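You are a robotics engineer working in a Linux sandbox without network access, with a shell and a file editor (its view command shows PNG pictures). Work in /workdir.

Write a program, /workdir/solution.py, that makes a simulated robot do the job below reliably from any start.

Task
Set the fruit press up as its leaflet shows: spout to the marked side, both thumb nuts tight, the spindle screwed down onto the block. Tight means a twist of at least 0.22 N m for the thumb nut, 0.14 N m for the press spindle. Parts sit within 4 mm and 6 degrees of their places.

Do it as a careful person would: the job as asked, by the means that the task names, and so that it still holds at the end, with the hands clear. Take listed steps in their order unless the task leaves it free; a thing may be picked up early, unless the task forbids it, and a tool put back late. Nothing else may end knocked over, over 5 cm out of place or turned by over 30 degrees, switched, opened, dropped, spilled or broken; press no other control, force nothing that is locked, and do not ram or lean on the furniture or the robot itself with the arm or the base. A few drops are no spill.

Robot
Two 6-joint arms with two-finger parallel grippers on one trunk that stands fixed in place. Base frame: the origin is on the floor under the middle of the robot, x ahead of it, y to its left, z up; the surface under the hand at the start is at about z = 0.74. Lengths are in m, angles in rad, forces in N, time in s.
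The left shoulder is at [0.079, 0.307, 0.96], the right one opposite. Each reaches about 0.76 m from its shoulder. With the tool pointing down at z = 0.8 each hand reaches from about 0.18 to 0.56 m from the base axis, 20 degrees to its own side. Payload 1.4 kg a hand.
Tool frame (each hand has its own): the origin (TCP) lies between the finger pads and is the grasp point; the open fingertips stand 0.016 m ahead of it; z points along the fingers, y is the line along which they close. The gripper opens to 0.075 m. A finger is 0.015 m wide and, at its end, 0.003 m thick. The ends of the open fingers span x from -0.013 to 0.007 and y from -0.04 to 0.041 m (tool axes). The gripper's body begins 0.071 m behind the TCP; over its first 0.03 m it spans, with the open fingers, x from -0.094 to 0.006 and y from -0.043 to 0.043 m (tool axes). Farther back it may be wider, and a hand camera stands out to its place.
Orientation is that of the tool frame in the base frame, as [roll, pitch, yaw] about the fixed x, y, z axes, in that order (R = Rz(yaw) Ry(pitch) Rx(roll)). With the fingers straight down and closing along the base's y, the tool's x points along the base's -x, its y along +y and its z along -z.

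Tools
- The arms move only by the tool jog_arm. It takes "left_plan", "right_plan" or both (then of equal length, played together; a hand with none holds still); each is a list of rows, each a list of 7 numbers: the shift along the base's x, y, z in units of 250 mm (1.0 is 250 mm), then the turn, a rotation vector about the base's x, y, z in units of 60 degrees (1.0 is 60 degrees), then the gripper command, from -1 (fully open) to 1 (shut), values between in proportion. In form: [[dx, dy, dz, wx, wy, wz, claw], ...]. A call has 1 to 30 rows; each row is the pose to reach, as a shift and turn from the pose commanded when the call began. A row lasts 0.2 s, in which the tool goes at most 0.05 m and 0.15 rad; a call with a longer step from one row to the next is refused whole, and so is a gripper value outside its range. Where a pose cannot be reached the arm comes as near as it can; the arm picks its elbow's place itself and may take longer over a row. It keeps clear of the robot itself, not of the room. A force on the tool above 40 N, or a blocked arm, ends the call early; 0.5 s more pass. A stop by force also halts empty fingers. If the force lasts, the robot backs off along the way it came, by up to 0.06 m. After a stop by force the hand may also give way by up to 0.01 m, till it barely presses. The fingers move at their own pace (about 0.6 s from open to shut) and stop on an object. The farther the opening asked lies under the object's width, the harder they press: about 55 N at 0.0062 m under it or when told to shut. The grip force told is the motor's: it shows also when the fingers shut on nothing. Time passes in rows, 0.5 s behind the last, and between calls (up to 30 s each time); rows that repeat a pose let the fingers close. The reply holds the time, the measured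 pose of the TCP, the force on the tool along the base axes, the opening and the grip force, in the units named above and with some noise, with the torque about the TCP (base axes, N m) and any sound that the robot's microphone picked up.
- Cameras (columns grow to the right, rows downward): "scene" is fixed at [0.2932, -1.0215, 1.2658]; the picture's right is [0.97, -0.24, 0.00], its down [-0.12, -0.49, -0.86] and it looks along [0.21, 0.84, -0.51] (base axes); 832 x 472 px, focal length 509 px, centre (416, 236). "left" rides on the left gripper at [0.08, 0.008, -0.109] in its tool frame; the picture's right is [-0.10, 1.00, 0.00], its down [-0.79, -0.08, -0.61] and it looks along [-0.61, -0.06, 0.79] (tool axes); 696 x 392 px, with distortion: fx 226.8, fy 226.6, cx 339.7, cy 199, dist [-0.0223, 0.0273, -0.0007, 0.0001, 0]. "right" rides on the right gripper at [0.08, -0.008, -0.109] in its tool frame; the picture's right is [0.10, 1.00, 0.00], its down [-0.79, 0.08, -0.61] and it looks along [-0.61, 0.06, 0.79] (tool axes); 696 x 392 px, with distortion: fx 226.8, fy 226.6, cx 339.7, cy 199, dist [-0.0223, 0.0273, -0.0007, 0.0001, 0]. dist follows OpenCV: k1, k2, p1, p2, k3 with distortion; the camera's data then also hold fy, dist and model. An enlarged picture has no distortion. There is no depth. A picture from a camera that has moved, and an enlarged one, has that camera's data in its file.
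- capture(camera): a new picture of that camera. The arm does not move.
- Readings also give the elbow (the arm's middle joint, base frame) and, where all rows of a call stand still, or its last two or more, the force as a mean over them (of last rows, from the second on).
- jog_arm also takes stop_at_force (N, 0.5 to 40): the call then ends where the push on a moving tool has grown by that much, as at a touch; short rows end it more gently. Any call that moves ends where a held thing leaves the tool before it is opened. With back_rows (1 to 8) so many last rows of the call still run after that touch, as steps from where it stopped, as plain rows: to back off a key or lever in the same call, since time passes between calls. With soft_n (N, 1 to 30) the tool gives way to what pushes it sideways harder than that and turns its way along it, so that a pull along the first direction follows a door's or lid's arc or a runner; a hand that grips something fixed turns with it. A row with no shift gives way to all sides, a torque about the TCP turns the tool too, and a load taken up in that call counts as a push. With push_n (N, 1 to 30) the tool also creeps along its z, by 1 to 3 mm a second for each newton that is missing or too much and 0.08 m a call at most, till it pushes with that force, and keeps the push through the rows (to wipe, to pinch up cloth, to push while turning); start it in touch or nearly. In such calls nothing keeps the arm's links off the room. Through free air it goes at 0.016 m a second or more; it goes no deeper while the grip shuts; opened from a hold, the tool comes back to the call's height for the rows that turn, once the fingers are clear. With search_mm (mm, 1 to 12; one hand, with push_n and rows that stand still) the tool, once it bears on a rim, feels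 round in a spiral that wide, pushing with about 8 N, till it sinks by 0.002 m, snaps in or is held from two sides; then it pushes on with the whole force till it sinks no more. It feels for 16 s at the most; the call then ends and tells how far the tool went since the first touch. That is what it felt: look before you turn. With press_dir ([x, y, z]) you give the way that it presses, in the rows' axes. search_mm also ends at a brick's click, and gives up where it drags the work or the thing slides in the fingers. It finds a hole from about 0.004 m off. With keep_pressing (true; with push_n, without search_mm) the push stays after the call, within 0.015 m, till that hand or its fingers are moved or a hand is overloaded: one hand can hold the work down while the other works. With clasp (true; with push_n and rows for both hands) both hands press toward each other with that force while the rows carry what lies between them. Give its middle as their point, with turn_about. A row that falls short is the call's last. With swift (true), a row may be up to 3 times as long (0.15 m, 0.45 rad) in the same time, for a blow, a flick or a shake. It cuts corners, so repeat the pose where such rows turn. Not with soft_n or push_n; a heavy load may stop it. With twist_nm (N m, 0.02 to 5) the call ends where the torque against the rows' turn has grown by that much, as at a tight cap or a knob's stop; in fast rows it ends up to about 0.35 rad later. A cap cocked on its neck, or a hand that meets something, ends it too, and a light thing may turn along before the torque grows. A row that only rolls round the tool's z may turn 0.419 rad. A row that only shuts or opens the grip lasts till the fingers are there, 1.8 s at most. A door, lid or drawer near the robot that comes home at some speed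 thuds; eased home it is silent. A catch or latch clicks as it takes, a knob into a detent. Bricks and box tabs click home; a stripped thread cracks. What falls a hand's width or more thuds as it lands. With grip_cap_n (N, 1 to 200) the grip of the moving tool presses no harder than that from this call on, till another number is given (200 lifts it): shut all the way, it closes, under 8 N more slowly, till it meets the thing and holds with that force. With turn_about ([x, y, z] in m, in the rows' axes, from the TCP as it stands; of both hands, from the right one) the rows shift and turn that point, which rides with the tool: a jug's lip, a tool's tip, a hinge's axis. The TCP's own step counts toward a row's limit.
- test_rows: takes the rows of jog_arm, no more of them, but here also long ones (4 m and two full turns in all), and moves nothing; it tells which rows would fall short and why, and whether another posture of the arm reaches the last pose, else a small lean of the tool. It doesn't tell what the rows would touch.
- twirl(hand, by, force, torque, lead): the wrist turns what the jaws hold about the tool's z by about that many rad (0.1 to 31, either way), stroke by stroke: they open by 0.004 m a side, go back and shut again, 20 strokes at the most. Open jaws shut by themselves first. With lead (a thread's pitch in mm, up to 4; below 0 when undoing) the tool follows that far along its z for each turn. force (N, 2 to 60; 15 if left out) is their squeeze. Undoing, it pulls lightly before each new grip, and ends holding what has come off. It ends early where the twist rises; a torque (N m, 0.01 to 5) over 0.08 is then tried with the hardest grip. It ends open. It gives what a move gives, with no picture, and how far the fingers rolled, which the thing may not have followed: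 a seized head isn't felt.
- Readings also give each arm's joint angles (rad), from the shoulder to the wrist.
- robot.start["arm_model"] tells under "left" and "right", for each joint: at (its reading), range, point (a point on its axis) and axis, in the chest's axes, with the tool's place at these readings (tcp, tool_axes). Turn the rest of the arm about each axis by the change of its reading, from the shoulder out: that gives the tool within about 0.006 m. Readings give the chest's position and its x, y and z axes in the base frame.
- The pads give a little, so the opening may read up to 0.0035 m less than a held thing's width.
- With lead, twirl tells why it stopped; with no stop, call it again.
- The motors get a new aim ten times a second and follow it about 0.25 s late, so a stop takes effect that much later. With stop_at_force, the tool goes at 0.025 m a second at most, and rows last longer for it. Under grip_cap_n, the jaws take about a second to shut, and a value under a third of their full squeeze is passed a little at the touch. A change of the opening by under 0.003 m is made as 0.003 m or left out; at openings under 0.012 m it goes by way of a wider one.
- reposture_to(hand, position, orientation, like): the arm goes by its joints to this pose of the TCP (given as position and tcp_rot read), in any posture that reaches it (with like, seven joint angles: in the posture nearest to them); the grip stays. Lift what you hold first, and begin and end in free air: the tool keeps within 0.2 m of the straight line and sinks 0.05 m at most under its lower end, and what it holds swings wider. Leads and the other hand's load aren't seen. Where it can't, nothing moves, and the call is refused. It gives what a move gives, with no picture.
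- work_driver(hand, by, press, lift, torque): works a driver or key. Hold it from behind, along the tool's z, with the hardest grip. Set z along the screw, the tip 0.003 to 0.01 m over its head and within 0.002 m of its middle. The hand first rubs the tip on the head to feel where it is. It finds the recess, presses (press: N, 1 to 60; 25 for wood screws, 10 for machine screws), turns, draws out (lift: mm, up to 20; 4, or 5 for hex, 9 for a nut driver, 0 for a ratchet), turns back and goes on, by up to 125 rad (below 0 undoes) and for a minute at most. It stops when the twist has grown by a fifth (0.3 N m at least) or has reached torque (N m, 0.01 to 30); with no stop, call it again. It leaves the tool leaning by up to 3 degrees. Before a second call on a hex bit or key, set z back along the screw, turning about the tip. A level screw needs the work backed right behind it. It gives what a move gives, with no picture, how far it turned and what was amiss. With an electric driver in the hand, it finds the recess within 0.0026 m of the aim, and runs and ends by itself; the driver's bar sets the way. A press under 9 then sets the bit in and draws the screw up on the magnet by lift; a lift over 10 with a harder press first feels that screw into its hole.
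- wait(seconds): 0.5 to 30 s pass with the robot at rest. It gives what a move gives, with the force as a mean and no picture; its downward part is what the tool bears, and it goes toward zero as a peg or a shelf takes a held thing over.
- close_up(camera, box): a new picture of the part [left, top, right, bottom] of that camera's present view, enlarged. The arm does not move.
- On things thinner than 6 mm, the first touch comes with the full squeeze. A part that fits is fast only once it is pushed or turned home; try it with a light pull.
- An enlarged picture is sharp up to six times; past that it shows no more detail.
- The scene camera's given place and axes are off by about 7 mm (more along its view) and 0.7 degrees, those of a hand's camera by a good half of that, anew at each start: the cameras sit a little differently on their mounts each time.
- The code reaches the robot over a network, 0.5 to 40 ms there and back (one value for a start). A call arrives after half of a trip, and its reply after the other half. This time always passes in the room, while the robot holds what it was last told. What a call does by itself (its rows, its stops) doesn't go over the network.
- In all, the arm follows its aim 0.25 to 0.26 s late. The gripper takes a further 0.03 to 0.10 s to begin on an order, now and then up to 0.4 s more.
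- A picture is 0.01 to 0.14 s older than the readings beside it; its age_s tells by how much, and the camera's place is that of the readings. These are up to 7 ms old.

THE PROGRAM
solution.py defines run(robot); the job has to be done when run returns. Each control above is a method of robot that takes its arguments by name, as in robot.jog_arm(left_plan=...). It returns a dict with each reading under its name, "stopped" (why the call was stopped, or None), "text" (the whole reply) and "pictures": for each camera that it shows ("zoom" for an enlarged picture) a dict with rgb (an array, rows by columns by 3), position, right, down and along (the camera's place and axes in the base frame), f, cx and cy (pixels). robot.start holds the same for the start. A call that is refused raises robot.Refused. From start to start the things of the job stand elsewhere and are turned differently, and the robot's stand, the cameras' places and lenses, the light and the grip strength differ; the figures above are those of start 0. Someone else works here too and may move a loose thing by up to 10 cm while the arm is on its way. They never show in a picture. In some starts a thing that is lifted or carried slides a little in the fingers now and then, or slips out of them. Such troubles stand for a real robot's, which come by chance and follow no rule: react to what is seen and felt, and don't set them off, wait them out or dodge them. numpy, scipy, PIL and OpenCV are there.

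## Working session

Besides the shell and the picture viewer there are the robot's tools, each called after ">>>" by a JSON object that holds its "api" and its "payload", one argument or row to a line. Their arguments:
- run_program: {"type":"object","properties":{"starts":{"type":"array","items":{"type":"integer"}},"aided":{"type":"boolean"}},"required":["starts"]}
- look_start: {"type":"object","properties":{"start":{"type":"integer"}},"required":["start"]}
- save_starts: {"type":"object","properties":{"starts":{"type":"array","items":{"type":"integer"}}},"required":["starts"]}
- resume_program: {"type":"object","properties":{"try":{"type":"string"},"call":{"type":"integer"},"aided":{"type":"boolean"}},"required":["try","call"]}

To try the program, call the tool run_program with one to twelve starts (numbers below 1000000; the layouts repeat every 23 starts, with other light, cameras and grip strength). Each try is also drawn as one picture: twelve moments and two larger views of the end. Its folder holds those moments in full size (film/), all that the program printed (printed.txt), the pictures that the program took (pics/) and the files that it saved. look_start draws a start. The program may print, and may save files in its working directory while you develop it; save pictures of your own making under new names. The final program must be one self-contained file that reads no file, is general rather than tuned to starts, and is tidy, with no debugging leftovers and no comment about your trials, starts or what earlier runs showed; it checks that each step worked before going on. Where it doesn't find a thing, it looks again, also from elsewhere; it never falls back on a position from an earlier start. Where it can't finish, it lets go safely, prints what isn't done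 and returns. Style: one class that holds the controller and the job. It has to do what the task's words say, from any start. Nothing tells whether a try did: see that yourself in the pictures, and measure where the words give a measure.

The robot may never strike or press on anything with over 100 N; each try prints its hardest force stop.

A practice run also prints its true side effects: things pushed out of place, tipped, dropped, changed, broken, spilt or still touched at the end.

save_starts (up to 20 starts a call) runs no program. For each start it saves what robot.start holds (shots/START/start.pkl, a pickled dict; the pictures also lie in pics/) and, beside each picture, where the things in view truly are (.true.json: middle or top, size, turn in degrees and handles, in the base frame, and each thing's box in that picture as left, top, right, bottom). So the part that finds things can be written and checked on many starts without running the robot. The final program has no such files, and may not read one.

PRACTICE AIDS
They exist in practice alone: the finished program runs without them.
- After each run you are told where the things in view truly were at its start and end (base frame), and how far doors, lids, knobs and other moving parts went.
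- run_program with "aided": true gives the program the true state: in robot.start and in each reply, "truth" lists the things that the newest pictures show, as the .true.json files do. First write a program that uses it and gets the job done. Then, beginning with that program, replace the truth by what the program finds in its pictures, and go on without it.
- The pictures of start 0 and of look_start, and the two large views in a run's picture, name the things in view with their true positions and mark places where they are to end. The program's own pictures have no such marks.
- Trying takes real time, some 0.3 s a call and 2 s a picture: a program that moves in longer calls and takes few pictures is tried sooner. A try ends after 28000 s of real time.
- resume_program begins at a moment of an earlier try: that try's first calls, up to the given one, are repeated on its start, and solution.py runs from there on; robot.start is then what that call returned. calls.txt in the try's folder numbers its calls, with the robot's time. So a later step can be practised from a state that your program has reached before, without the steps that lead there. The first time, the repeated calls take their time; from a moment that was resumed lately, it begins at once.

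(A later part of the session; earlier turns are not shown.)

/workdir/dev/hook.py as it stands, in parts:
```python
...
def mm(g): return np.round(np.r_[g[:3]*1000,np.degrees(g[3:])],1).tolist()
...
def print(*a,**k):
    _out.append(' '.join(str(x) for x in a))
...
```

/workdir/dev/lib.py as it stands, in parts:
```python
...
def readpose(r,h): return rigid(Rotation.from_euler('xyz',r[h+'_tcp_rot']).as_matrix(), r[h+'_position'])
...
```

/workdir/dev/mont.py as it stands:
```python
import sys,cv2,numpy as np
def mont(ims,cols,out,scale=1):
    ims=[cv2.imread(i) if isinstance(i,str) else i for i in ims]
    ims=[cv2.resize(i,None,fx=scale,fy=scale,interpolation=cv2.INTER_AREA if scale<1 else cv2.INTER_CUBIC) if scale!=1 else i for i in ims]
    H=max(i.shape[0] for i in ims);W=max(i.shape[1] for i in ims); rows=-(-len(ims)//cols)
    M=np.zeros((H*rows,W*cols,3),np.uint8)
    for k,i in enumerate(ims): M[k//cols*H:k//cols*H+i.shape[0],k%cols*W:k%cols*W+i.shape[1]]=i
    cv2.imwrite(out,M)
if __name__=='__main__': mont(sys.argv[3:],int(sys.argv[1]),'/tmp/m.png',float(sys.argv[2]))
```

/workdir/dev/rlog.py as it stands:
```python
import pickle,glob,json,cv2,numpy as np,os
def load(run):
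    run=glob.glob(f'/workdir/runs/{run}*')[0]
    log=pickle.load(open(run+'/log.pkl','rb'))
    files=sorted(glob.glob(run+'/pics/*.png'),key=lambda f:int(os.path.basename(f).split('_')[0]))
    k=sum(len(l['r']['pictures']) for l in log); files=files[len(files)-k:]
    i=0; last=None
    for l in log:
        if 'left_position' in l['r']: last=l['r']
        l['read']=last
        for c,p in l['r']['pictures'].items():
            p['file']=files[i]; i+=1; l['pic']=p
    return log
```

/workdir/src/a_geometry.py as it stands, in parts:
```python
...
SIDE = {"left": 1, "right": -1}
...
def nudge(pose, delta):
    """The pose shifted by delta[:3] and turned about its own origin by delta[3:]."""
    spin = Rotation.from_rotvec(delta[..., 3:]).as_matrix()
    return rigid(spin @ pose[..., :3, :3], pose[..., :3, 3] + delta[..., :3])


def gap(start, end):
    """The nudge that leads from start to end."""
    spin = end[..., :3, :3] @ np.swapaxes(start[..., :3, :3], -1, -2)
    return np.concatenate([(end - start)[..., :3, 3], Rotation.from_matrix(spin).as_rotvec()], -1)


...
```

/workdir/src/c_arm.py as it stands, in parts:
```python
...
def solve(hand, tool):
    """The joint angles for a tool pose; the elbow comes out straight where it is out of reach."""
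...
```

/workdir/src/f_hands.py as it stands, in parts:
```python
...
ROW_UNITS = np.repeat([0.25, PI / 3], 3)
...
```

```bash
cd /workdir; for s in 0 1; do echo == $s; grep -E "^R|stopped|text:|Trying|Error|seated|sweep|caught|real|found" runs/014_start$s/dev.txt | cut -c1-420; done
```

```text
== 0
  [56] text: right hand out of reach, approached as far as the arm can: row 1 (row 1: joint 4 at its end (1 is at the shoulder); short by 0.003 m and 0.017 rad)
  [57] text: right hand out of reach, approached as far as the arm can: row 4 (row 4: joint 4 at its end (1 is at the shoulder); short by 0.003 m and 0.017 rad)
  [62] text: right hand out of reach, approached as far as the arm can: row 4 (row 4: joint 4 at its end (1 is at the shoulder); short by 0.004 m and 0.017 rad)
  [63] text: right hand out of reach, approached as far as the arm can: row 4 (row 4: joint 4 at its end (1 is at the shoulder); short by 0.003 m and 0.017 rad)
  [64] text: right hand out of reach, approached as far as the arm can: row 4 (row 4: joint 4 at its end (1 is at the shoulder); short by 0.004 m and 0.017 rad)
  [65] text: right hand out of reach, approached as far as the arm can: row 3 (row 3: joint 4 at its end (1 is at the shoulder); short by 0.003 m and 0.017 rad)
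  [66] text: right hand out of reach, approached as far as the arm can: row 4 (row 4: joint 4 at its end (1 is at the shoulder); short by 0.004 m and 0.017 rad)
  [71] text: right hand out of reach, approached as far as the arm can: row 4 (row 4: joint 4 at its end (1 is at the shoulder); short by 0.003 m and 0.017 rad)
  [72] text: right hand out of reach, approached as far as the arm can: row 4 (row 4: joint 4 at its end (1 is at the shoulder); short by 0.003 m and 0.017 rad)
  [73] text: right hand out of reach, approached as far as the arm can: row 4 (row 4: joint 4 at its end (1 is at the shoulder); short by 0.004 m and 0.017 rad)
  [74] text: right hand out of reach, approached as far as the arm can: row 4 (row 4: joint 4 at its end (1 is at the shoulder); short by 0.003 m and 0.017 rad)
  [75] text: right hand out of reach, approached as far as the arm can: row 4 (row 4: joint 4 at its end (1 is at the shoulder); short by 0.004 m and 0.017 rad)
  [80] text: right hand out of reach, approached as far as the arm can: row 3 (row 3: joint 4 at its end (1 is at the shoulder); short by 0.003 m and 0.017 rad)
  [81] text: right hand out of reach, approached as far as the arm can: row 4 (row 4: joint 4 at its end (1 is at the shoulder); short by 0.004 m and 0.017 rad)
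  [82] text: right hand out of reach, approached as far as the arm can: row 4 (row 4: joint 4 at its end (1 is at the shoulder); short by 0.003 m and 0.017 rad)
  [83] text: right hand out of reach, approached as far as the arm can: row 4 (row 4: joint 4 at its end (1 is at the shoulder); short by 0.003 m and 0.017 rad)
  [84] text: right hand out of reach, approached as far as the arm can: row 4 (row 4: joint 4 at its end (1 is at the shoulder); short by 0.004 m and 0.017 rad)
  [85] text: right hand out of reach, approached as far as the arm can: row 5 (row 5: joint 4 at its end (1 is at the shoulder); short by 0.004 m and 0.017 rad)
  [86] text: right hand out of reach, approached as far as the arm can: row 6 (row 6: joint 4 at its end (1 is at the shoulder); short by 0.004 m and 0.017 rad)
  [87] text: right hand out of reach, approached as far as the arm can: row 6 (row 6: joint 4 at its end (1 is at the shoulder); short by 0.003 m and 0.017 rad)
  [94] stopped: stopped in row 5 (right hand): the force on the tool passed its limit at 45 N (the readings are from after the stop); the commanded pose is now the measured one
  [94] text: stopped in row 5 (right hand): the force on the tool passed its limit at 45 N (the readings are from after the stop); the commanded pose is now the measured one
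Trying again: stopped in row 5 (right hand): the force on the tool passed its limit at 45 N (the readings are from after the stop); the commanded pose is now the measured one
  [99] text: taken
found beam [ 0.4951 -0.1493  0.896 ] 1.9090959104164224e-06
[149 195s] seated nut 1 ([0.4, -0.6, 0.7, 0.4, -0.6, 1.1], 'vs true [0.4, -0.6, 0.7, 0.4, -0.6, 0.1]', 'z', 0.1867)
R ([0.496, -0.151, 0.907], 90.0, 0) ([0.495, -0.062, 0.937], 1.0, 0)
[149 195s] sweep nut 1 [(np.float64(0.8569522344348695), 'left', np.float64(0.8726646259971648), np.float64(-1.4835298641951802)), (np.float64(0.7281240683181858), 'right', np.float64(0.6981317007977318), np.float64(-0.2617993877991494))]
R C [[-0.6466  0.7516 -0.337 ]
R 0 226 w 0.0321 11.6 tw -0.02 0.06 [-3.3, -1.2, 0.9] [0.8, -1.3, -0.2, -0.0, -1.0, -0.6] dz -0.5 ([0.495, -0.062, 0.937], -86.0, 0)
R 1 240 w 0.0315 14.8 tw -0.07 0.13 [-4.6, -3.7, 0.1] [0.2, -1.2, 0.1, -0.4, -0.2, -0.8] dz -0.8 ([0.495, -0.062, 0.937], -174.0, 0)
R 2 254 w 0.0312 9.2 tw -0.05 0.07 [3.1, 3.3, 2.0] [0.1, -0.6, -2.3, -0.3, -0.2, -0.5] dz -1.3 ([0.495, -0.062, 0.936], 98.0, 0)
R 3 267 w 0.0312 9.0 tw -0.04 0.12 [-5.1, -3.8, -0.9] [-0.8, -0.8, -2.1, -0.3, -0.1, -0.6] dz -1.9 ([0.495, -0.062, 0.936], 8.0, 0)
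R 4 280 w 0.0312 9.0 tw -0.01 0.12 [-6.6, -4.6, -0.6] [0.6, -1.9, -2.3, -0.2, -0.5, -0.5] dz -1.9 ([0.495, -0.062, 0.936], -81.0, 0)
R 5 294 w 0.0309 14.3 tw -0.01 0.11 [-2.3, -2.9, -0.2] [0.6, -1.1, -2.1, -0.2, 0.1, -0.5] dz -2.6 ([0.495, -0.062, 0.935], -172.0, 0)
R 6 307 w 0.0309 14.4 tw -0.02 0.1 [-1.9, -2.7, -0.3] [0.1, -0.4, -2.4, -0.4, 0.2, -1.4] dz -2.7 ([0.495, -0.062, 0.935], 100.0, 0)
R 7 320 w 0.0312 14.1 tw -0.01 0.13 [-0.2, -1.5, 0.5] [1.8, -1.8, -1.9, -0.3, -0.2, -1.1] dz -3.2 ([0.495, -0.062, 0.935], 10.0, 0)
R 8 333 w 0.0315 12.5 tw -0.01 0.1 [-2.9, -2.4, -0.2] [-0.3, -0.8, -2.7, -0.2, 0.3, -1.0] dz -3.4 ([0.495, -0.062, 0.934], -80.0, 0)
R 9 348 w 0.0312 11.0 tw 0.01 0.07 [-2.7, -2.6, 0.0] [-0.1, -1.5, -0.5, -0.4, -0.5, -0.6] dz -3.8 ([0.495, -0.062, 0.934], -171.0, 0)
R 10 365 w 0.0312 13.6 tw -0.06 0.07 [-3.9, -2.1, 0.2] [1.1, -0.9, -4.0, 0.0, -0.1, -0.9] dz -4.2 ([0.495, -0.062, 0.933], 99.0, 0)
R 11 379 w 0.0312 14.3 tw -0.02 0.11 [-1.7, -2.0, 0.2] [0.1, -0.5, -2.0, -0.3, -0.1, -1.2] dz -4.9 ([0.495, -0.062, 0.933], 10.0, 0)
R 12 392 w 0.0315 11.9 tw 0.02 0.14 [-5.0, -4.3, -0.3] [-0.2, -1.1, -2.1, -0.4, -0.2, -0.8] dz -5.0 ([0.495, -0.062, 0.933], -80.0, 0)
R 13 405 w 0.0312 10.9 tw 0.02 0.08 [-1.0, -1.5, -0.2] [-0.2, -0.4, -1.7, -0.4, -0.0, -0.8] dz -5.3 ([0.495, -0.062, 0.932], -170.0, 0)
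R 14 418 w 0.0312 11.5 tw -0.01 0.13 [-4.2, -3.0, -0.2] [0.4, -0.5, -1.6, -0.3, -0.3, -1.2] dz -5.7 ([0.495, -0.062, 0.932], 101.0, 0)
R 15 430 w 0.0315 14.2 tw 0.02 0.09 [-1.2, -1.0, -0.1] [-0.4, -0.6, -3.2, -0.4, 0.3, -1.4] dz -6.1 ([0.495, -0.062, 0.932], 11.0, 0)
R 16 443 w 0.0315 13.9 tw 0.01 0.08 [-3.2, -2.9, 0.4] [0.5, -0.8, -2.5, -0.2, -0.1, -0.4] dz -6.5 ([0.495, -0.062, 0.931], -79.0, 0)
R 17 456 w 0.0315 11.5 tw 0.01 0.04 [2.4, 3.1, 2.4] [0.6, -2.2, -2.1, -0.3, -0.4, -0.6] dz -6.9 ([0.495, -0.062, 0.931], -170.0, 0)
R 18 469 w 0.0312 11.0 tw -0.01 0.04 [-2.5, -2.1, 0.2] [-0.1, -0.8, -2.7, -0.3, 0.0, -1.0] dz -7.3 ([0.495, -0.062, 0.93], 100.0, 0)
R 19 482 w 0.0312 13.7 tw 0.0 0.17 [-6.4, -5.8, 0.0] [1.0, -1.6, -1.9, -0.3, -0.1, -1.3] dz -7.4 ([0.495, -0.062, 0.93], 10.0, 0)
R 20 495 w 0.0312 12.1 tw 0.04 0.08 [-1.8, -0.6, 0.3] [-0.1, -1.0, -1.5, -0.4, 0.0, -1.2] dz -8.1 ([0.495, -0.062, 0.93], -80.0, 0)
R 21 508 w 0.0312 11.4 tw -0.03 0.09 [-1.9, -1.3, 0.1] [-0.3, -0.7, -1.4, -0.6, 0.3, -1.4] dz -8.6 ([0.495, -0.062, 0.929], -170.0, 0)
  [306] stopped: stopped in row 17 (right hand): the torque grew by the amount asked; the commanded pose is now the measured one
  [306] text: stopped in row 17 (right hand): the torque grew by the amount asked; the commanded pose is now the measured one
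R stop True 22 0.0312 -0.022988954080646374 0.03322517805156798 [2.2, 0.9, 1.2] [1.1, -0.2, -2.2, 0.3, -0.6, -10.9] ([0.495, -0.062, 0.929], 111.0, 0)
  [312] text: taken
  [314] text: taken
  [316] text: taken
  [318] text: taken
  [320] text: taken
  [322] text: taken
  [324] text: taken
  [326] text: taken
  [328] text: taken
  [330] text: taken
  [332] text: taken
  [334] text: taken
  [336] text: taken
  [338] text: taken
R cap 12 0.033 10.7 [(2, 0.18, 0.0333, 111.0), (5, 0.19, 0.0333, 111.0), (8, 0.18, 0.0333, 111.0), (12, 0.2, 0.0333, 111.0), (16, 0.22, 0.0333, 111.0), (19, 0.19, 0.033, 111.0), (23, 0.12, 0.0327, 111.0), (26, 0.03, 0.0321, 111.0), (30, 0.04, 0.0315, 111.0), (32, 0.22, 0.0312, 111.0), (35, 0.27, 0.0318, 111.0), (39, 0.23, 0.0321, 111.0), (42, 0.31, 0.0324, 110.0), (46, 0.28, 0.033, 110.0)] ([0.495, -0.062, 0.929], 11
  [345] text: taken
  [347] text: taken
  [349] text: taken
  [351] text: taken
  [353] text: taken
  [355] text: taken
  [357] text: taken
  [359] text: taken
  [361] text: taken
  [363] text: taken
  [365] text: taken
  [367] text: taken
  [369] text: taken
  [371] text: taken
R cap 25 0.0327 25.9 [(2, 0.26, 0.0327, 109.0), (4, 0.29, 0.0327, 109.0), (8, 0.38, 0.033, 108.0), (11, 0.33, 0.033, 107.0), (15, 0.35, 0.033, 107.0), (18, 0.22, 0.033, 107.0), (22, 0.33, 0.0327, 107.0), (26, 0.11, 0.0324, 107.0), (29, 0.18, 0.0318, 107.0), (33, 0.01, 0.0312, 107.0), (36, 0.28, 0.0309, 107.0), (38, 0.43, 0.0306, 106.0), (41, 0.56, 0.0309, 104.0), (44, 0.56, 0.0309, 102.0)] ([0.495, -0.062, 0.929], 10
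  [377] text: taken
  [379] text: taken
  [381] text: taken
  [383] text: taken
  [385] text: taken
  [387] text: taken
  [389] text: taken
  [391] text: taken
  [393] text: taken
  [395] text: taken
  [397] text: taken
  [399] text: taken
  [401] text: taken
  [403] text: taken
R cap 200 0.0312 54.6 [(1, 0.46, 0.0312, 100.0), (4, 0.7, 0.0312, 98.0), (7, 0.66, 0.0312, 95.0), (10, 0.77, 0.0312, 92.0), (13, 0.91, 0.0312, 89.0), (16, 0.97, 0.0312, 86.0), (18, 1.12, 0.0312, 84.0), (22, 1.23, 0.0312, 81.0), (25, 1.06, 0.0318, 80.0), (29, 0.94, 0.0321, 79.0), (33, 0.82, 0.0324, 79.0), (37, 0.75, 0.0327, 79.0), (41, 0.58, 0.0327, 79.0), (45, 0.54, 0.0327, 78.0)] ([0.495, -0.062, 0.929], 78.0, 0) ([
real 810 sim 591.2 calls 406 in calls 778
== 1
[79 123s] seated beam ([0.6, 0.0, 0.4, 0.0, -1.6, 0.1], 'vs true [0.6, 0.0, 0.4, -0.0, -1.6, 0.1]', 'z', 0.1564)
[122 172s] seated nut 1 ([0.3, -0.3, 1.0, 0.2, -0.7, 0.1], 'vs true [0.3, -0.3, 1.0, 0.2, -0.7, 0.1]', 'z', 0.187)
R ([0.495, -0.1, 0.907], -90.0, 0) ([0.495, -0.012, 0.937], 30.0, 0)
[122 172s] sweep nut 1 [(np.float64(0.755906566276402), 'left', np.float64(0.7853981633974483), np.float64(-1.4835298641951802)), (np.float64(0.7477363686515162), 'right', np.float64(0.7853981633974483), np.float64(-0.08726646259971647))]
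R C [[-0.1346  0.5385 -0.3181]
R 0 202 w 0.033 8.2 tw 0.03 0.09 [-3.0, -3.1, -1.4] [2.7, -1.6, 1.7, -0.0, -1.1, -0.6] dz 0.2 ([0.495, -0.012, 0.937], -60.0, 0)
R 1 216 w 0.0329 13.2 tw -0.06 0.1 [-2.8, -2.7, 0.1] [2.1, -0.8, 0.1, -0.3, -0.7, -0.6] dz -1.0 ([0.495, -0.012, 0.937], -150.0, 0)
R 2 230 w 0.0328 16.3 tw -0.02 0.16 [-1.1, -2.4, 0.1] [2.0, -1.1, -0.1, 0.0, -0.3, -1.0] dz -0.7 ([0.495, -0.012, 0.936], 120.0, 0)
R 3 242 w 0.033 7.7 tw -0.03 0.08 [-1.9, -2.0, 0.2] [1.0, -0.9, 0.4, -0.5, -0.5, -0.8] dz -1.2 ([0.495, -0.012, 0.936], 31.0, 0)
R 4 256 w 0.0328 16.6 tw 0.01 0.07 [-3.0, -2.5, -0.1] [0.7, 0.2, -1.1, -0.0, -0.0, -1.0] dz -2.1 ([0.495, -0.012, 0.936], -59.0, 0)
R 5 269 w 0.0331 7.7 tw -0.08 0.15 [-5.1, -5.5, 0.5] [1.5, -1.6, -1.1, -0.1, -0.4, -1.2] dz -2.6 ([0.495, -0.012, 0.935], -148.0, 0)
R 6 283 w 0.0329 16.2 tw -0.06 0.15 [-6.3, -6.0, 1.7] [1.8, -1.6, 0.2, -0.1, -0.4, -0.7] dz -3.1 ([0.495, -0.012, 0.935], 122.0, 0)
R 7 296 w 0.0332 8.1 tw -0.02 0.12 [1.7, 1.3, -1.3] [0.8, -1.5, -1.5, -0.5, 0.1, -1.3] dz -3.1 ([0.495, -0.012, 0.934], 33.0, 0)
R 8 309 w 0.0329 15.9 tw 0.0 0.01 [4.2, 4.9, 0.1] [-0.0, -1.2, -2.6, -0.2, 0.4, -1.0] dz -3.1 ([0.495, -0.012, 0.934], -57.0, 0)
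R 9 323 w 0.0334 7.6 tw -0.04 0.13 [-3.3, -3.1, 0.3] [1.4, -1.1, -0.4, -0.1, -0.3, -0.8] dz -3.9 ([0.495, -0.012, 0.934], -146.0, 0)
R 10 336 w 0.0334 11.2 tw -0.03 0.14 [-5.9, -6.3, -0.1] [0.8, -0.7, -1.0, -0.2, -0.6, -0.6] dz -4.3 ([0.495, -0.012, 0.933], 124.0, 0)
R 11 350 w 0.0331 16.6 tw -0.01 0.09 [-1.8, -3.0, -0.7] [0.6, -0.2, -1.8, 0.0, 0.3, -1.4] dz -4.0 ([0.495, -0.012, 0.933], 35.0, 0)
R 12 364 w 0.0334 12.9 tw -0.02 0.05 [-4.1, -2.2, 0.0] [-0.3, 0.4, 0.3, -0.3, -0.6, -1.1] dz -5.3 ([0.495, -0.012, 0.933], -54.0, 0)
R 13 377 w 0.0334 12.4 tw -0.02 0.1 [-1.0, -0.7, 0.2] [1.1, -0.2, -1.7, -0.1, -0.1, -0.6] dz -5.3 ([0.495, -0.012, 0.932], -143.0, 0)
R 14 390 w 0.0334 16.5 tw -0.06 0.13 [-3.9, -3.7, -0.3] [0.7, -0.1, -1.6, -0.0, -0.2, -1.2] dz -5.1 ([0.495, -0.012, 0.932], 127.0, 0)
R 15 403 w 0.0335 7.9 tw 0.01 0.12 [-1.9, -1.3, 1.3] [0.6, -0.3, -1.8, -0.2, 0.0, -0.9] dz -6.0 ([0.495, -0.012, 0.932], 38.0, 0)
R 16 415 w 0.0334 10.9 tw -0.06 0.1 [-1.3, -2.1, -0.3] [0.5, -0.2, -2.1, -0.1, 0.1, -0.9] dz -6.3 ([0.495, -0.012, 0.931], -52.0, 0)
R 17 429 w 0.0335 11.3 tw -0.02 0.06 [-2.7, -2.8, -0.4] [1.0, -0.1, -1.2, -0.3, -0.3, -0.9] dz -6.7 ([0.495, -0.012, 0.931], -141.0, 0)
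R 18 442 w 0.0335 12.0 tw -0.0 0.1 [-2.8, -2.8, -0.1] [0.2, -0.4, -0.0, -0.1, -0.4, -0.7] dz -7.1 ([0.495, -0.012, 0.93], 128.0, 0)
R 19 456 w 0.0335 12.2 tw -0.01 0.13 [-2.9, -3.4, -1.6] [0.7, -0.8, -0.6, -0.2, -0.4, -0.4] dz -7.5 ([0.495, -0.012, 0.93], 39.0, 0)
R 20 469 w 0.0335 11.3 tw 0.02 0.03 [-1.9, -1.8, 0.0] [0.9, -0.4, -1.2, -0.1, 0.1, -1.0] dz -8.1 ([0.495, -0.012, 0.93], -50.0, 0)
R 21 482 w 0.0336 12.9 tw -0.06 0.11 [-3.0, -2.9, 0.0] [0.8, -0.5, -1.7, -0.1, -0.6, -1.1] dz -8.5 ([0.495, -0.012, 0.929], -138.0, 0)
R 22 495 w 0.0335 11.4 tw 0.04 0.17 [-1.5, -3.1, -0.5] [-1.3, -1.1, -2.4, -0.0, 0.1, -0.8] dz -8.7 ([0.495, -0.012, 0.929], 144.0, 0)
  [283] stopped: stopped in row 5 (right hand): the torque grew by the amount asked; the commanded pose is now the measured one
  [283] text: stopped in row 5 (right hand): the torque grew by the amount asked; the commanded pose is now the measured one
R stop True 23 0.0323 -0.0020897386661501162 -0.04333911491154191 [-2.8, -1.9, -1.4] [-3.4, 6.8, -1.5, 0.1, 0.2, -73.2] ([0.495, -0.012, 0.929], 140.0, 0)
  [290] text: taken
  [292] text: taken
  [294] text: taken
  [296] text: taken
  [298] text: taken
  [300] text: taken
  [302] text: taken
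  [304] text: taken
  [306] text: taken
  [308] text: taken
  [310] text: taken
  [312] text: taken
  [314] text: taken
  [316] text: taken
R cap 12 0.0331 12.8 [(3, 0.09, 0.0326, 140.0), (6, 0.15, 0.0323, 140.0), (10, 0.03, 0.0316, 140.0), (13, 0.14, 0.0313, 140.0), (15, 0.23, 0.0316, 140.0), (19, 0.32, 0.032, 140.0), (22, 0.24, 0.0323, 140.0), (25, 0.29, 0.0328, 139.0), (29, 0.34, 0.033, 139.0), (32, 0.28, 0.0332, 139.0), (36, 0.3, 0.0332, 139.0), (39, 0.29, 0.0331, 138.0), (42, 0.24, 0.0331, 138.0), (46, 0.21, 0.033, 138.0)] ([0.495, -0.012, 0.929], 1
  [323] text: taken
  [325] text: taken
  [327] text: taken
  [329] text: taken
  [331] text: taken
  [333] text: taken
  [335] text: taken
  [337] text: taken
  [339] text: taken
  [341] text: taken
  [343] text: taken
  [345] text: taken
  [347] text: taken
  [349] text: taken
R cap 25 0.0329 22.6 [(2, 0.11, 0.0326, 138.0), (5, 0.09, 0.0322, 138.0), (9, 0.13, 0.0314, 138.0), (12, 0.07, 0.031, 138.0), (15, 0.31, 0.031, 138.0), (18, 0.46, 0.031, 136.0), (21, 0.41, 0.031, 134.0), (24, 0.47, 0.0313, 132.0), (27, 0.62, 0.0316, 131.0), (31, 0.59, 0.0318, 129.0), (35, 0.45, 0.0324, 128.0), (38, 0.37, 0.0326, 128.0), (41, 0.44, 0.0329, 128.0), (46, 0.39, 0.0331, 128.0)] ([0.495, -0.012, 0.929], 12
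  [355] text: taken
  [357] text: taken
  [359] text: taken
  [361] text: taken
  [363] text: taken
  [365] text: taken
  [367] text: taken
  [369] text: taken
  [371] text: taken
  [373] text: taken
  [375] text: taken
  [377] text: taken
  [379] text: taken
  [381] text: taken
R cap 200 0.0328 60.2 [(1, 0.34, 0.0328, 128.0), (5, 0.44, 0.0328, 127.0), (8, 0.33, 0.0326, 127.0), (11, 0.41, 0.0324, 127.0), (15, 0.25, 0.0322, 127.0), (18, 0.32, 0.0319, 127.0), (22, 0.07, 0.0311, 127.0), (25, 0.27, 0.0307, 127.0), (27, 0.61, 0.0306, 126.0), (30, 0.81, 0.0306, 123.0), (32, 0.85, 0.0306, 121.0), (36, 1.0, 0.0307, 118.0), (38, 1.15, 0.0307, 116.0), (41, 1.23, 0.0308, 113.0)] ([0.495, -0.012, 0.929]
real 748 sim 577.4 calls 384 in calls 715
```

```bash
cd /workdir; grep -vE "text:" runs/014_start0/dev.txt | sed -n 1,60p | grep -E "plan|took|hold|miss|look|frame " | cut -c1-210; cd dev; python - <<'P'
from lib import *
L=load('014_start0')
for l in L:
    if 84<=l['n']<=96 and l['name']=='jog_arm':
        r=l['r']; rows=np.array(l['args'].get('right_plan',l['args'].get('left_plan')))
        print(l['n'],len(rows),(rows[-1,:3]*250).round(1),(rows[-1,3:6]*60).round(1),rows[-1,6].round(2),r['right_position'],r['right_contact_force'],r['right_grip_width'],r['right_joint angles'])
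P
```

```text
frame [-0.9, 1.7, 0.0, 0.0, 0.0, -0.0]
[28 51s] plan beam right cost 8.22 stage [ 0.3137 -0.0899] tilt 7 heading 86 at [ 0.     -0.      0.0117]
[30 74s] look right beam 0.84 [1.4, -2.8, 0.8, -0.1, -0.0, -0.6] vs true [1.4, -2.8, 0.8, -0.1, -0.0, -0.6]
[32 76s] look right beam 0.85 [0.2, -1.3, 0.8, -0.0, -0.0, -0.1] vs true [1.6, -4.1, 1.6, -0.1, -0.0, -0.7]
[38 81s] took right beam 0.0363
[42 86s] hold right beam 0.75 [-1.0, 1.2, -1.0, 0.0, -0.3, 0.3] 
[42 86s] plan beam right cost 1.43 final tilt 7 heading 85 at 
[47 95s] hold right beam 0.73 [0.1, 0.7, -0.8, 0.5, -0.9, -0.1] 
[49 98s] bearing right frame 0.94 [0.9, -0.7, -0.0, -0.1, -0.1, -0.0] 
[51 98s] bearing left frame 0.69 [-1.6, -0.4, 0.2, -0.1, 0.1, -0.2] 
[52 98s] miss beam [-1.9, -0.4, -12.5, 0.4, 5.6, -0.1] F [0.2, -0.2, -3.1] vs true [0.9, -0.6, 0.5, -0.4, -5.6, 0.1]
[58 104s] bearing right frame 0.94 [1.8, -2.7, 0.3, -0.2, -0.1, -0.2] 
[60 104s] bearing left frame 0.73 [-2.0, 0.1, 0.4, -0.0, 0.1, -0.1] 
[61 104s] miss beam [1.7, -0.2, 6.4, -0.0, 1.2, -0.3] F [2.8, 1.9, -3.3] vs true [0.3, -0.8, 0.6, 0.0, -1.2, 0.3]
[67 111s] bearing right frame 0.93 [1.2, -2.6, 0.4, -0.2, -0.0, -0.3] 
[69 111s] bearing left frame 0.73 [-1.8, 0.3, 0.3, 0.0, 0.1, -0.1] 
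[70 111s] miss beam [2.9, 1.1, 3.9, -0.3, 1.3, -0.0] F [-1.0, -0.7, -5.2] vs true [0.1, -0.1, 1.1, 0.3, -1.3, 0.0]
[76 118s] bearing right frame 0.93 [1.7, -2.8, 0.5, -0.2, -0.1, -0.2] 
[78 118s] bearing left frame 0.73 [-1.8, 0.4, 0.4, 0.0, 0.1, -0.0] 
[79 118s] miss beam [4.2, 1.9, 4.7, -0.4, 1.1, 0.1] F [3.5, 1.0, -3.7] vs true [-0.2, -0.9, 0.3, 0.4, -1.1, -0.1]
[85 126s] miss beam [3.6, 1.6, -35.5, -0.5, 1.2, -0.1] F [-1.3, 0.1, -4.3] vs true [0.4, 0.4, 0.5, 0.5, -1.2, 0.1]
[86 128s] miss beam [3.5, 0.9, -33.2, -0.3, 1.1, -0.3] F [-3.0, -1.3, -4.0] vs true [-0.5, 1.1, 0.2, 0.3, -1.1, 0.3]
[87 130s] miss beam [1.2, 0.9, -29.9, -0.2, 0.9, -0.0] F [-0.9, 0.6, -4.7] vs true [-0.2, 0.1, -0.1, 0.2, -0.9, 0.0]
[88 131s] miss beam [0.8, 0.4, -24.5, 0.1, 0.1, -0.0] F [-1.9, -1.3, -5.6] vs true [-0.8, 0.6, 0.5, -0.1, -0.1, 0.0]
[89 132s] miss beam [0.0, -1.0, -15.6, -0.0, -0.3, -0.1] F [-7.0, -3.3, -6.0] vs true [-0.0, 1.0, 0.6, 0.0, 0.3, 0.1]
[90 134s] miss beam [0.4, 0.2, -8.5, 0.1, -0.5, 0.1] F [3.6, 1.1, -3.5] vs true [-0.4, -0.2, 0.5, -0.1, 0.5, -0.1]
[91 135s] miss beam [0.6, 0.5, -1.2, 0.1, -0.2, -0.0] F [3.4, 1.9, -3.8] vs true [0.4, 0.5, 1.2, -0.1, 0.2, 0.0]
[92 136s] miss beam [-0.1, -0.0, -0.4, -0.2, 0.5, 0.1] F [-0.9, -0.3, -3.9] vs true [0.1, 0.0, 0.4, 0.2, -0.5, -0.1]
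[93 138s] miss beam [-0.2, 0.9, -0.2, -0.1, 0.5, 0.1] F [-1.8, -0.1, -3.5] vs true [0.2, 0.1, 0.2, 0.1, -0.5, -0.1]
[99 150s] plan nut 1 right cost 1.78 final tilt 30 heading -37 at [0.     0.     0.0155]
[101 153s] look right nut 1 0.88 [1.9, 0.0, -1.1, -0.3, -0.1, -0.3] vs true [1.9, 0.0, -1.1, -0.3, -0.1, -0.3]
[103 155s] look right nut 1 0.84 [0.0, -1.5, -0.1, -0.2, -0.0, -0.3] vs true [1.9, -1.5, -1.2, -0.4, -0.2, -0.6]
[105 157s] took right nut 1 0.0318
[108 160s] hold right nut 1 0.79 [1.7, -0.2, -0.0, -0.1, -0.3, 0.4] 
[108 160s] plan nut 1 right cost 0.82 final tilt 30 heading -37 at 
[114 171s] hold right nut 1 0.78 [0.0, -0.1, 0.0, 0.0, -0.1, 0.0] 
[116 175s] bearing right frame 0.64 [-0.7, -1.0, -0.2, -0.1, 0.0, -0.0] 
[118 175s] bearing left frame 0.73 [-3.3, 1.3, 1.5, -0.1, 0.2, -0.1] 
[119 175s] miss nut 1 [-1.3, -1.4, -12.0, -0.0, 0.3, -0.4] F [-2.3, -0.7, -1.9] vs true [0.3, -0.6, 0.0, 0.0, -0.3, -0.6]
[125 180s] bearing right frame 0.78 [-0.0, -1.0, -0.5, -0.1, 0.0, -0.1] 
[127 180s] bearing left frame 0.73 [-2.7, 1.4, 1.2, -0.0, 0.2, -0.1] 
[128 180s] miss nut 1 [-0.8, -1.0, -2.2, -0.0, 0.4, 0.0] F [-1.4, -0.7, -0.7] vs true [-0.2, -1.0, 0.2, 0.0, -0.4, -0.0]
[134 184s] bearing right frame 0.77 [-1.0, -1.5, -0.7, -0.1, 0.1, -0.1] 
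84 8 [4.1 2.3 4.1] [-0.5  1.2 -0.3] 1.0 [0.4928, -0.153, 0.9596] [2.2, 0.5, -3.4] 0.036 [0.417, 0.829, 0.0, 0.735, 1.524, 1.576, -1.171]
85 9 [4.  2.3 1.1] [-0.5  1.2 -0.3] 1.0 [0.4925, -0.1526, 0.9591] [-1.3, 0.1, -4.3] 0.036 [0.419, 0.829, 0.0, 0.735, 1.522, 1.576, -1.168]
86 8 [ 4.2  1.9 -1.4] [-0.5  1.2 -0.1] 1.0 [0.4926, -0.1518, 0.9568] [-3.0, -1.3, -4.0] 0.036 [0.421, 0.831, 0.0, 0.742, 1.517, 1.578, -1.168]
87 7 [ 4.1  1.1 -2.2] [-0.3  1.1 -0.3] 1.0 [0.495, -0.1518, 0.9535] [-0.9, 0.6, -4.7] 0.036 [0.419, 0.852, 0.0, 0.717, 1.524, 1.578, -1.166]
88 4 [ 1.5  1.1 -5.9] [-0.2  0.9  0. ] 1.0 [0.4957, -0.1511, 0.9481] [-1.9, -1.3, -5.6] 0.036 [0.419, 0.874, 0.0, 0.698, 1.534, 1.576, -1.166]
89 4 [ 0.7  0.4 -7.6] [ 0.1  0.1 -0. ] 1.0 [0.4965, -0.1497, 0.9391] [-7.0, -3.3, -6.0] 0.036 [0.421, 0.878, 0.0, 0.728, 1.506, 1.574, -1.166]
90 5 [-0.2 -1.  -5.6] [-0.  -0.3 -0.1] 1.0 [0.4961, -0.1509, 0.932] [3.6, 1.1, -3.5] 0.036 [0.417, 0.871, 0.0, 0.77, 1.477, 1.574, -1.166]
91 4 [ 0.1  0.2 -5.5] [ 0.1 -0.5  0.1] 1.0 [0.4956, -0.1512, 0.9247] [3.4, 1.9, -3.8] 0.036 [0.419, 0.85, 0.0, 0.836, 1.426, 1.576, -1.166]
92 3 [ 0.5  0.5 -4.2] [ 0.1 -0.2 -0. ] 1.0 [0.496, -0.1508, 0.9239] [-0.9, -0.3, -3.9] 0.036 [0.419, 0.836, 0.0, 0.867, 1.398, 1.574, -1.164]
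93 3 [ 0.1  0.1 -3.4] [-0.2  0.5  0.1] 1.0 [0.4961, -0.1517, 0.9237] [-1.8, -0.1, -3.5] 0.036 [0.419, 0.833, 0.0, 0.871, 1.396, 1.576, -1.164]
94 5 [-80.3 -32.8 -91.8] [  7.3 -24.2   2.7] 1.0 [0.4679, -0.1537, 0.9336] [-14.6, -0.6, 10.7] 0.0 [0.483, 0.096, 0.0, 2.201, 0.03, 1.684, -1.23]
95 2 [0. 0. 0.] [-0.  0.  0.] -1.0 [0.4678, -0.1535, 0.9336] [-14.5, -1.7, 10.2] 0.0 [0.483, 0.094, 0.0, 2.201, 0.03, 1.684, -1.23]
96 2 [-0. -0.  0.] [ 0.  0. -0.] -0.49 [0.467, -0.153, 0.935] [-1.1, -0.5, 0.7] 0.0558 [0.487, 0.093, 0.0, 2.199, 0.033, 1.688, -1.229]
```

```bash
cd /workdir; python - <<'P'
import pickle
s=pickle.load(open('shots/0/start.pkl','rb'))
m=s['arm_model']['right']
for j in m.get('joints',m) if isinstance(m,dict) else m: print(j)
P
grep -h "out of reach" runs/*/printed.txt runs/*/dev.txt runs/*/calls.txt 2>/dev/null | sed 's/.*(row [0-9]*: //' | sed 's/short by.*//' | sort | uniq -c; cat dev/e2.py | head -30 | cut -c1-220
```

```text
at
range
point
axis
slides
tcp
tool_axes
     22 joint 4 at its end (1 is at the shoulder); 
def run(robot):
    x=X(robot); rng=np.random.default_rng(2)
    tr={t['name']:t for t in robot.start['truth']}
    try:
      for h,names in (('right',['slatted press basket','press spindle','spindle rest','thumb nut','cross beam']),('left',['pressing plate','juice pan','packing block'])):
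        x.jmove(h,ik(h,T(Ry(-.3)@DOWN,(.3,.3*SIDE[h],1.03))))
        for n in names:
          F=np.array(tr[n]['centre']); k=0; rad=max(tr[n]['size'])*.5+.022
          for tries in range(20000):
            if k>=6: break
            M=viewpose(h,F,rng.uniform(.25,.36),rng.uniform(-2.5,2.5),[1.45,1.2,1.0,.8,.7,.6][k]+rng.uniform(-.1,.1)-tries*2e-5,rng.uniform(.15,.4),rng.uniform(-.3,.3))
            a=ik(h,M)
            low=lambda M: min(M[2,3],(M@CAM[h])[2,3]-.03)
            far=lambda M: np.hypot(M[0,3]-.495,M[1,3]+.15)>.27 and np.hypot((M@CAM[h])[0,3]-.495,(M@CAM[h])[1,3]+.15)>.2
            good=lambda M: low(M)>(.87 if far(M) else .97) and .2<M[0,3]<.6 and ((M@CAM[h])[0,3]>.2 or (M@CAM[h])[2,3]>1.0) and M[1,3]*SIDE[h]>-.05
            if not ok(a,.1) or not good(M): continue
            b=ik(h,x.cmd[h]); 
            if not all(good(fk(h,b+(a-b)*t)) for t in np.linspace(0.1,1,10)): continue
            k+=1
            r=x.jmove(h,a); x.call('capture',tag='full',camera=h); x.zoom(h,F,rad+.012,n)
        x.jmove(h,ik(h,T(Rz(SIDE[h]*.8)@Ry(-.3)@DOWN,(.25,.5*SIDE[h],1.03))))
    finally: x.save()
```

```bash
cd /workdir; python - <<'P'
import pickle
s=pickle.load(open('shots/0/start.pkl','rb'))
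m=s['arm_model']['right']; print(m['range'],m['at'])
P
cd dev; python - <<'P'
from lib import *
for run in ('014_start0','014_start1','011_start2'):
    L=load(run); aims={}; prev=None; out=[]
    r0=[l for l in L if 'left_position' in l['r']][0]['r']
    start=pickle.load(open(f"../shots/{run.split('start')[1]}/start.pkl",'rb'))
    aims={h:readpose(start,h) for h in SIDE}; worst=0
    lo=np.full(6,9.); hi=-lo
    for l in L:
        if l['name']!='jog_arm': continue
        for h in SIDE:
            if h+'_plan' in l['args']:
                row=np.array(l['args'][h+'_plan'][-1]); aims[h]=nudge(aims[h],row[:6]*ROW_UNITS); q=solve(h,aims[h])
                if 'out of reach' in l['r']['text']:
                    if l['n']<66: print(l['n'],q,solve(h,readpose(l['r'],h)))
                elif not l['r']['stopped'] and (run!='014_start0' or l['n']<56): lo=np.minimum(lo,q); hi=np.maximum(hi,q)
                if l['r']['stopped']: aims[h]=readpose(l['r'],h)
                if l['n']%25==0 or l['n'] in (53,54,55): out.append((l['n'],mm(gap(readpose(l['r'],h),aims[h]))))
    print(run,lo,hi); print(out)
P
```

```text
[[-2.58309, 3.01942], [-1.53589, 2.05949], [0.0, 0.0], [0.03491, 3.05433], [-1.53589, 1.53589], [0.03491, 3.10669], [-2.05949, 2.05949]] [0.08657, -0.02321, 0.0, 1.89089, 1.27043, 1.56573, 0.08587]
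56 [ 0.4211  1.0542  0.2402  1.8281  0.018  -1.1691] [ 0.4248  0.8462  0.7054  1.5305  0.0125 -1.1658]
57 [ 0.422   1.0529  0.2402  1.8435  0.0192 -1.1648] [ 0.4252  0.8459  0.7148  1.5275  0.0143 -1.1636]
62 [ 0.4165  1.0491  0.2402  1.8671  0.0106 -1.1658] [ 0.4253  0.8421  0.7193  1.5269  0.0143 -1.1634]
63 [ 0.4109  1.0472  0.2402  1.8889  0.0022 -1.167 ] [ 0.4246  0.8341  0.7307  1.5221  0.0137 -1.1641]
64 [ 0.4062  1.0477  0.2402  1.9096 -0.0056 -1.1675] [ 0.4215  0.8334  0.7303  1.5232  0.0084 -1.163 ]
65 [ 0.4045  1.0492  0.2402  1.9295 -0.008  -1.1688] [ 0.4223  0.8353  0.7279  1.5253  0.0098 -1.1632]
014_start0 [-1.0961 -0.5576  0.2402  0.4549 -0.5865 -1.6102] [1.0638 1.1894 2.0536 1.8098 0.982  1.5157]
[(53, [4.9, -1.4, 12.1, -0.1, -0.9, -0.1]), (54, [5.8, -1.2, 14.6, -0.3, 0.3, 0.3]), (55, [6.3, -0.4, 17.3, -0.9, 1.3, 0.2]), (75, [49.4, 14.5, 73.9, -4.1, 14.6, -1.0]), (100, [-5.6, 3.2, 10.9, -0.7, -0.2, -0.1]), (150, [-2.5, -2.6, -1.4, -0.0, -0.0, 0.1]), (175, [-5.6, 2.4, 12.0, 0.2, -0.7, -0.1]), (200, [-7.0, 2.4, 10.9, -0.1, -0.5, 0.2]), (250, [-7.1, 2.8, 11.2, -0.2, -0.5, 0.0]), (275, [-6.4, 1.0, 9.6, -1.1, -0.1, -0.7]), (300, [-7.9, 2.7, 12.0, -0.5, 0.1, 0.3]), (325, [-2.5, -5.1, -0.5, -1.0, 0.2, -1.5]), (350, [1.1, -3.6, 0.1, -0.2, 0.3, -2.6]), (375, [0.6, -1.5, -0.2, -0.0, -0.3, -0.3]), (400, [-0.1, -5.5, 0.3, -0.1, 0.4, -4.0])]
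014_start1 [-1.2746 -0.5604  0.7689  0.274  -0.6858 -1.483 ] [1.1386 1.2123 2.449  1.5    0.9113 1.5885]
[(50, [2.1, -3.1, 1.3, -0.4, -0.0, -0.4]), (55, [4.9, -1.4, 13.9, 0.3, -2.5, -0.0]), (75, [-0.3, 1.1, 4.6, 0.3, -0.4, -0.1]), (125, [0.9, -0.3, -5.9, -0.2, 0.3, -0.2]), (150, [0.2, 0.8, -3.0, -0.1, -0.1, -0.1]), (175, [1.0, 0.2, -3.3, -0.1, 0.2, -0.1]), (200, [1.0, -0.3, -1.8, 0.2, 0.3, -0.1]), (350, [2.2, -0.9, -2.1, -0.3, -0.4, -0.6])]
011_start2 [-1.4045 -0.1082  0.2402  0.2968 -0.7521 -1.6583] [0.7264 1.1383 1.8533 2.6684 0.4054 0.1956]
[(75, [-174.5, -103.9, 225.8, 30.9, 22.5, -6.8]), (125, [-174.4, -104.8, 226.8, 30.5, 22.0, -6.3]), (150, [47.7, -149.5, -47.4, -17.9, -1.0, 5.9]), (200, [63.0, -140.0, -22.8, -15.0, -2.3, 5.4]), (350, [48.3, -151.0, -50.3, -13.3, 11.5, 7.2]), (450, [55.1, -143.0, -26.1, -13.4, -10.1, 5.1]), (475, [49.6, -150.5, -43.2, -16.5, -7.6, 5.1]), (525, [-181.0, -98.6, 217.6, 29.2, 27.0, -7.2]), (550, [-181.1, -100.1, 221.0, 28.9, 26.6, -7.1])]
```

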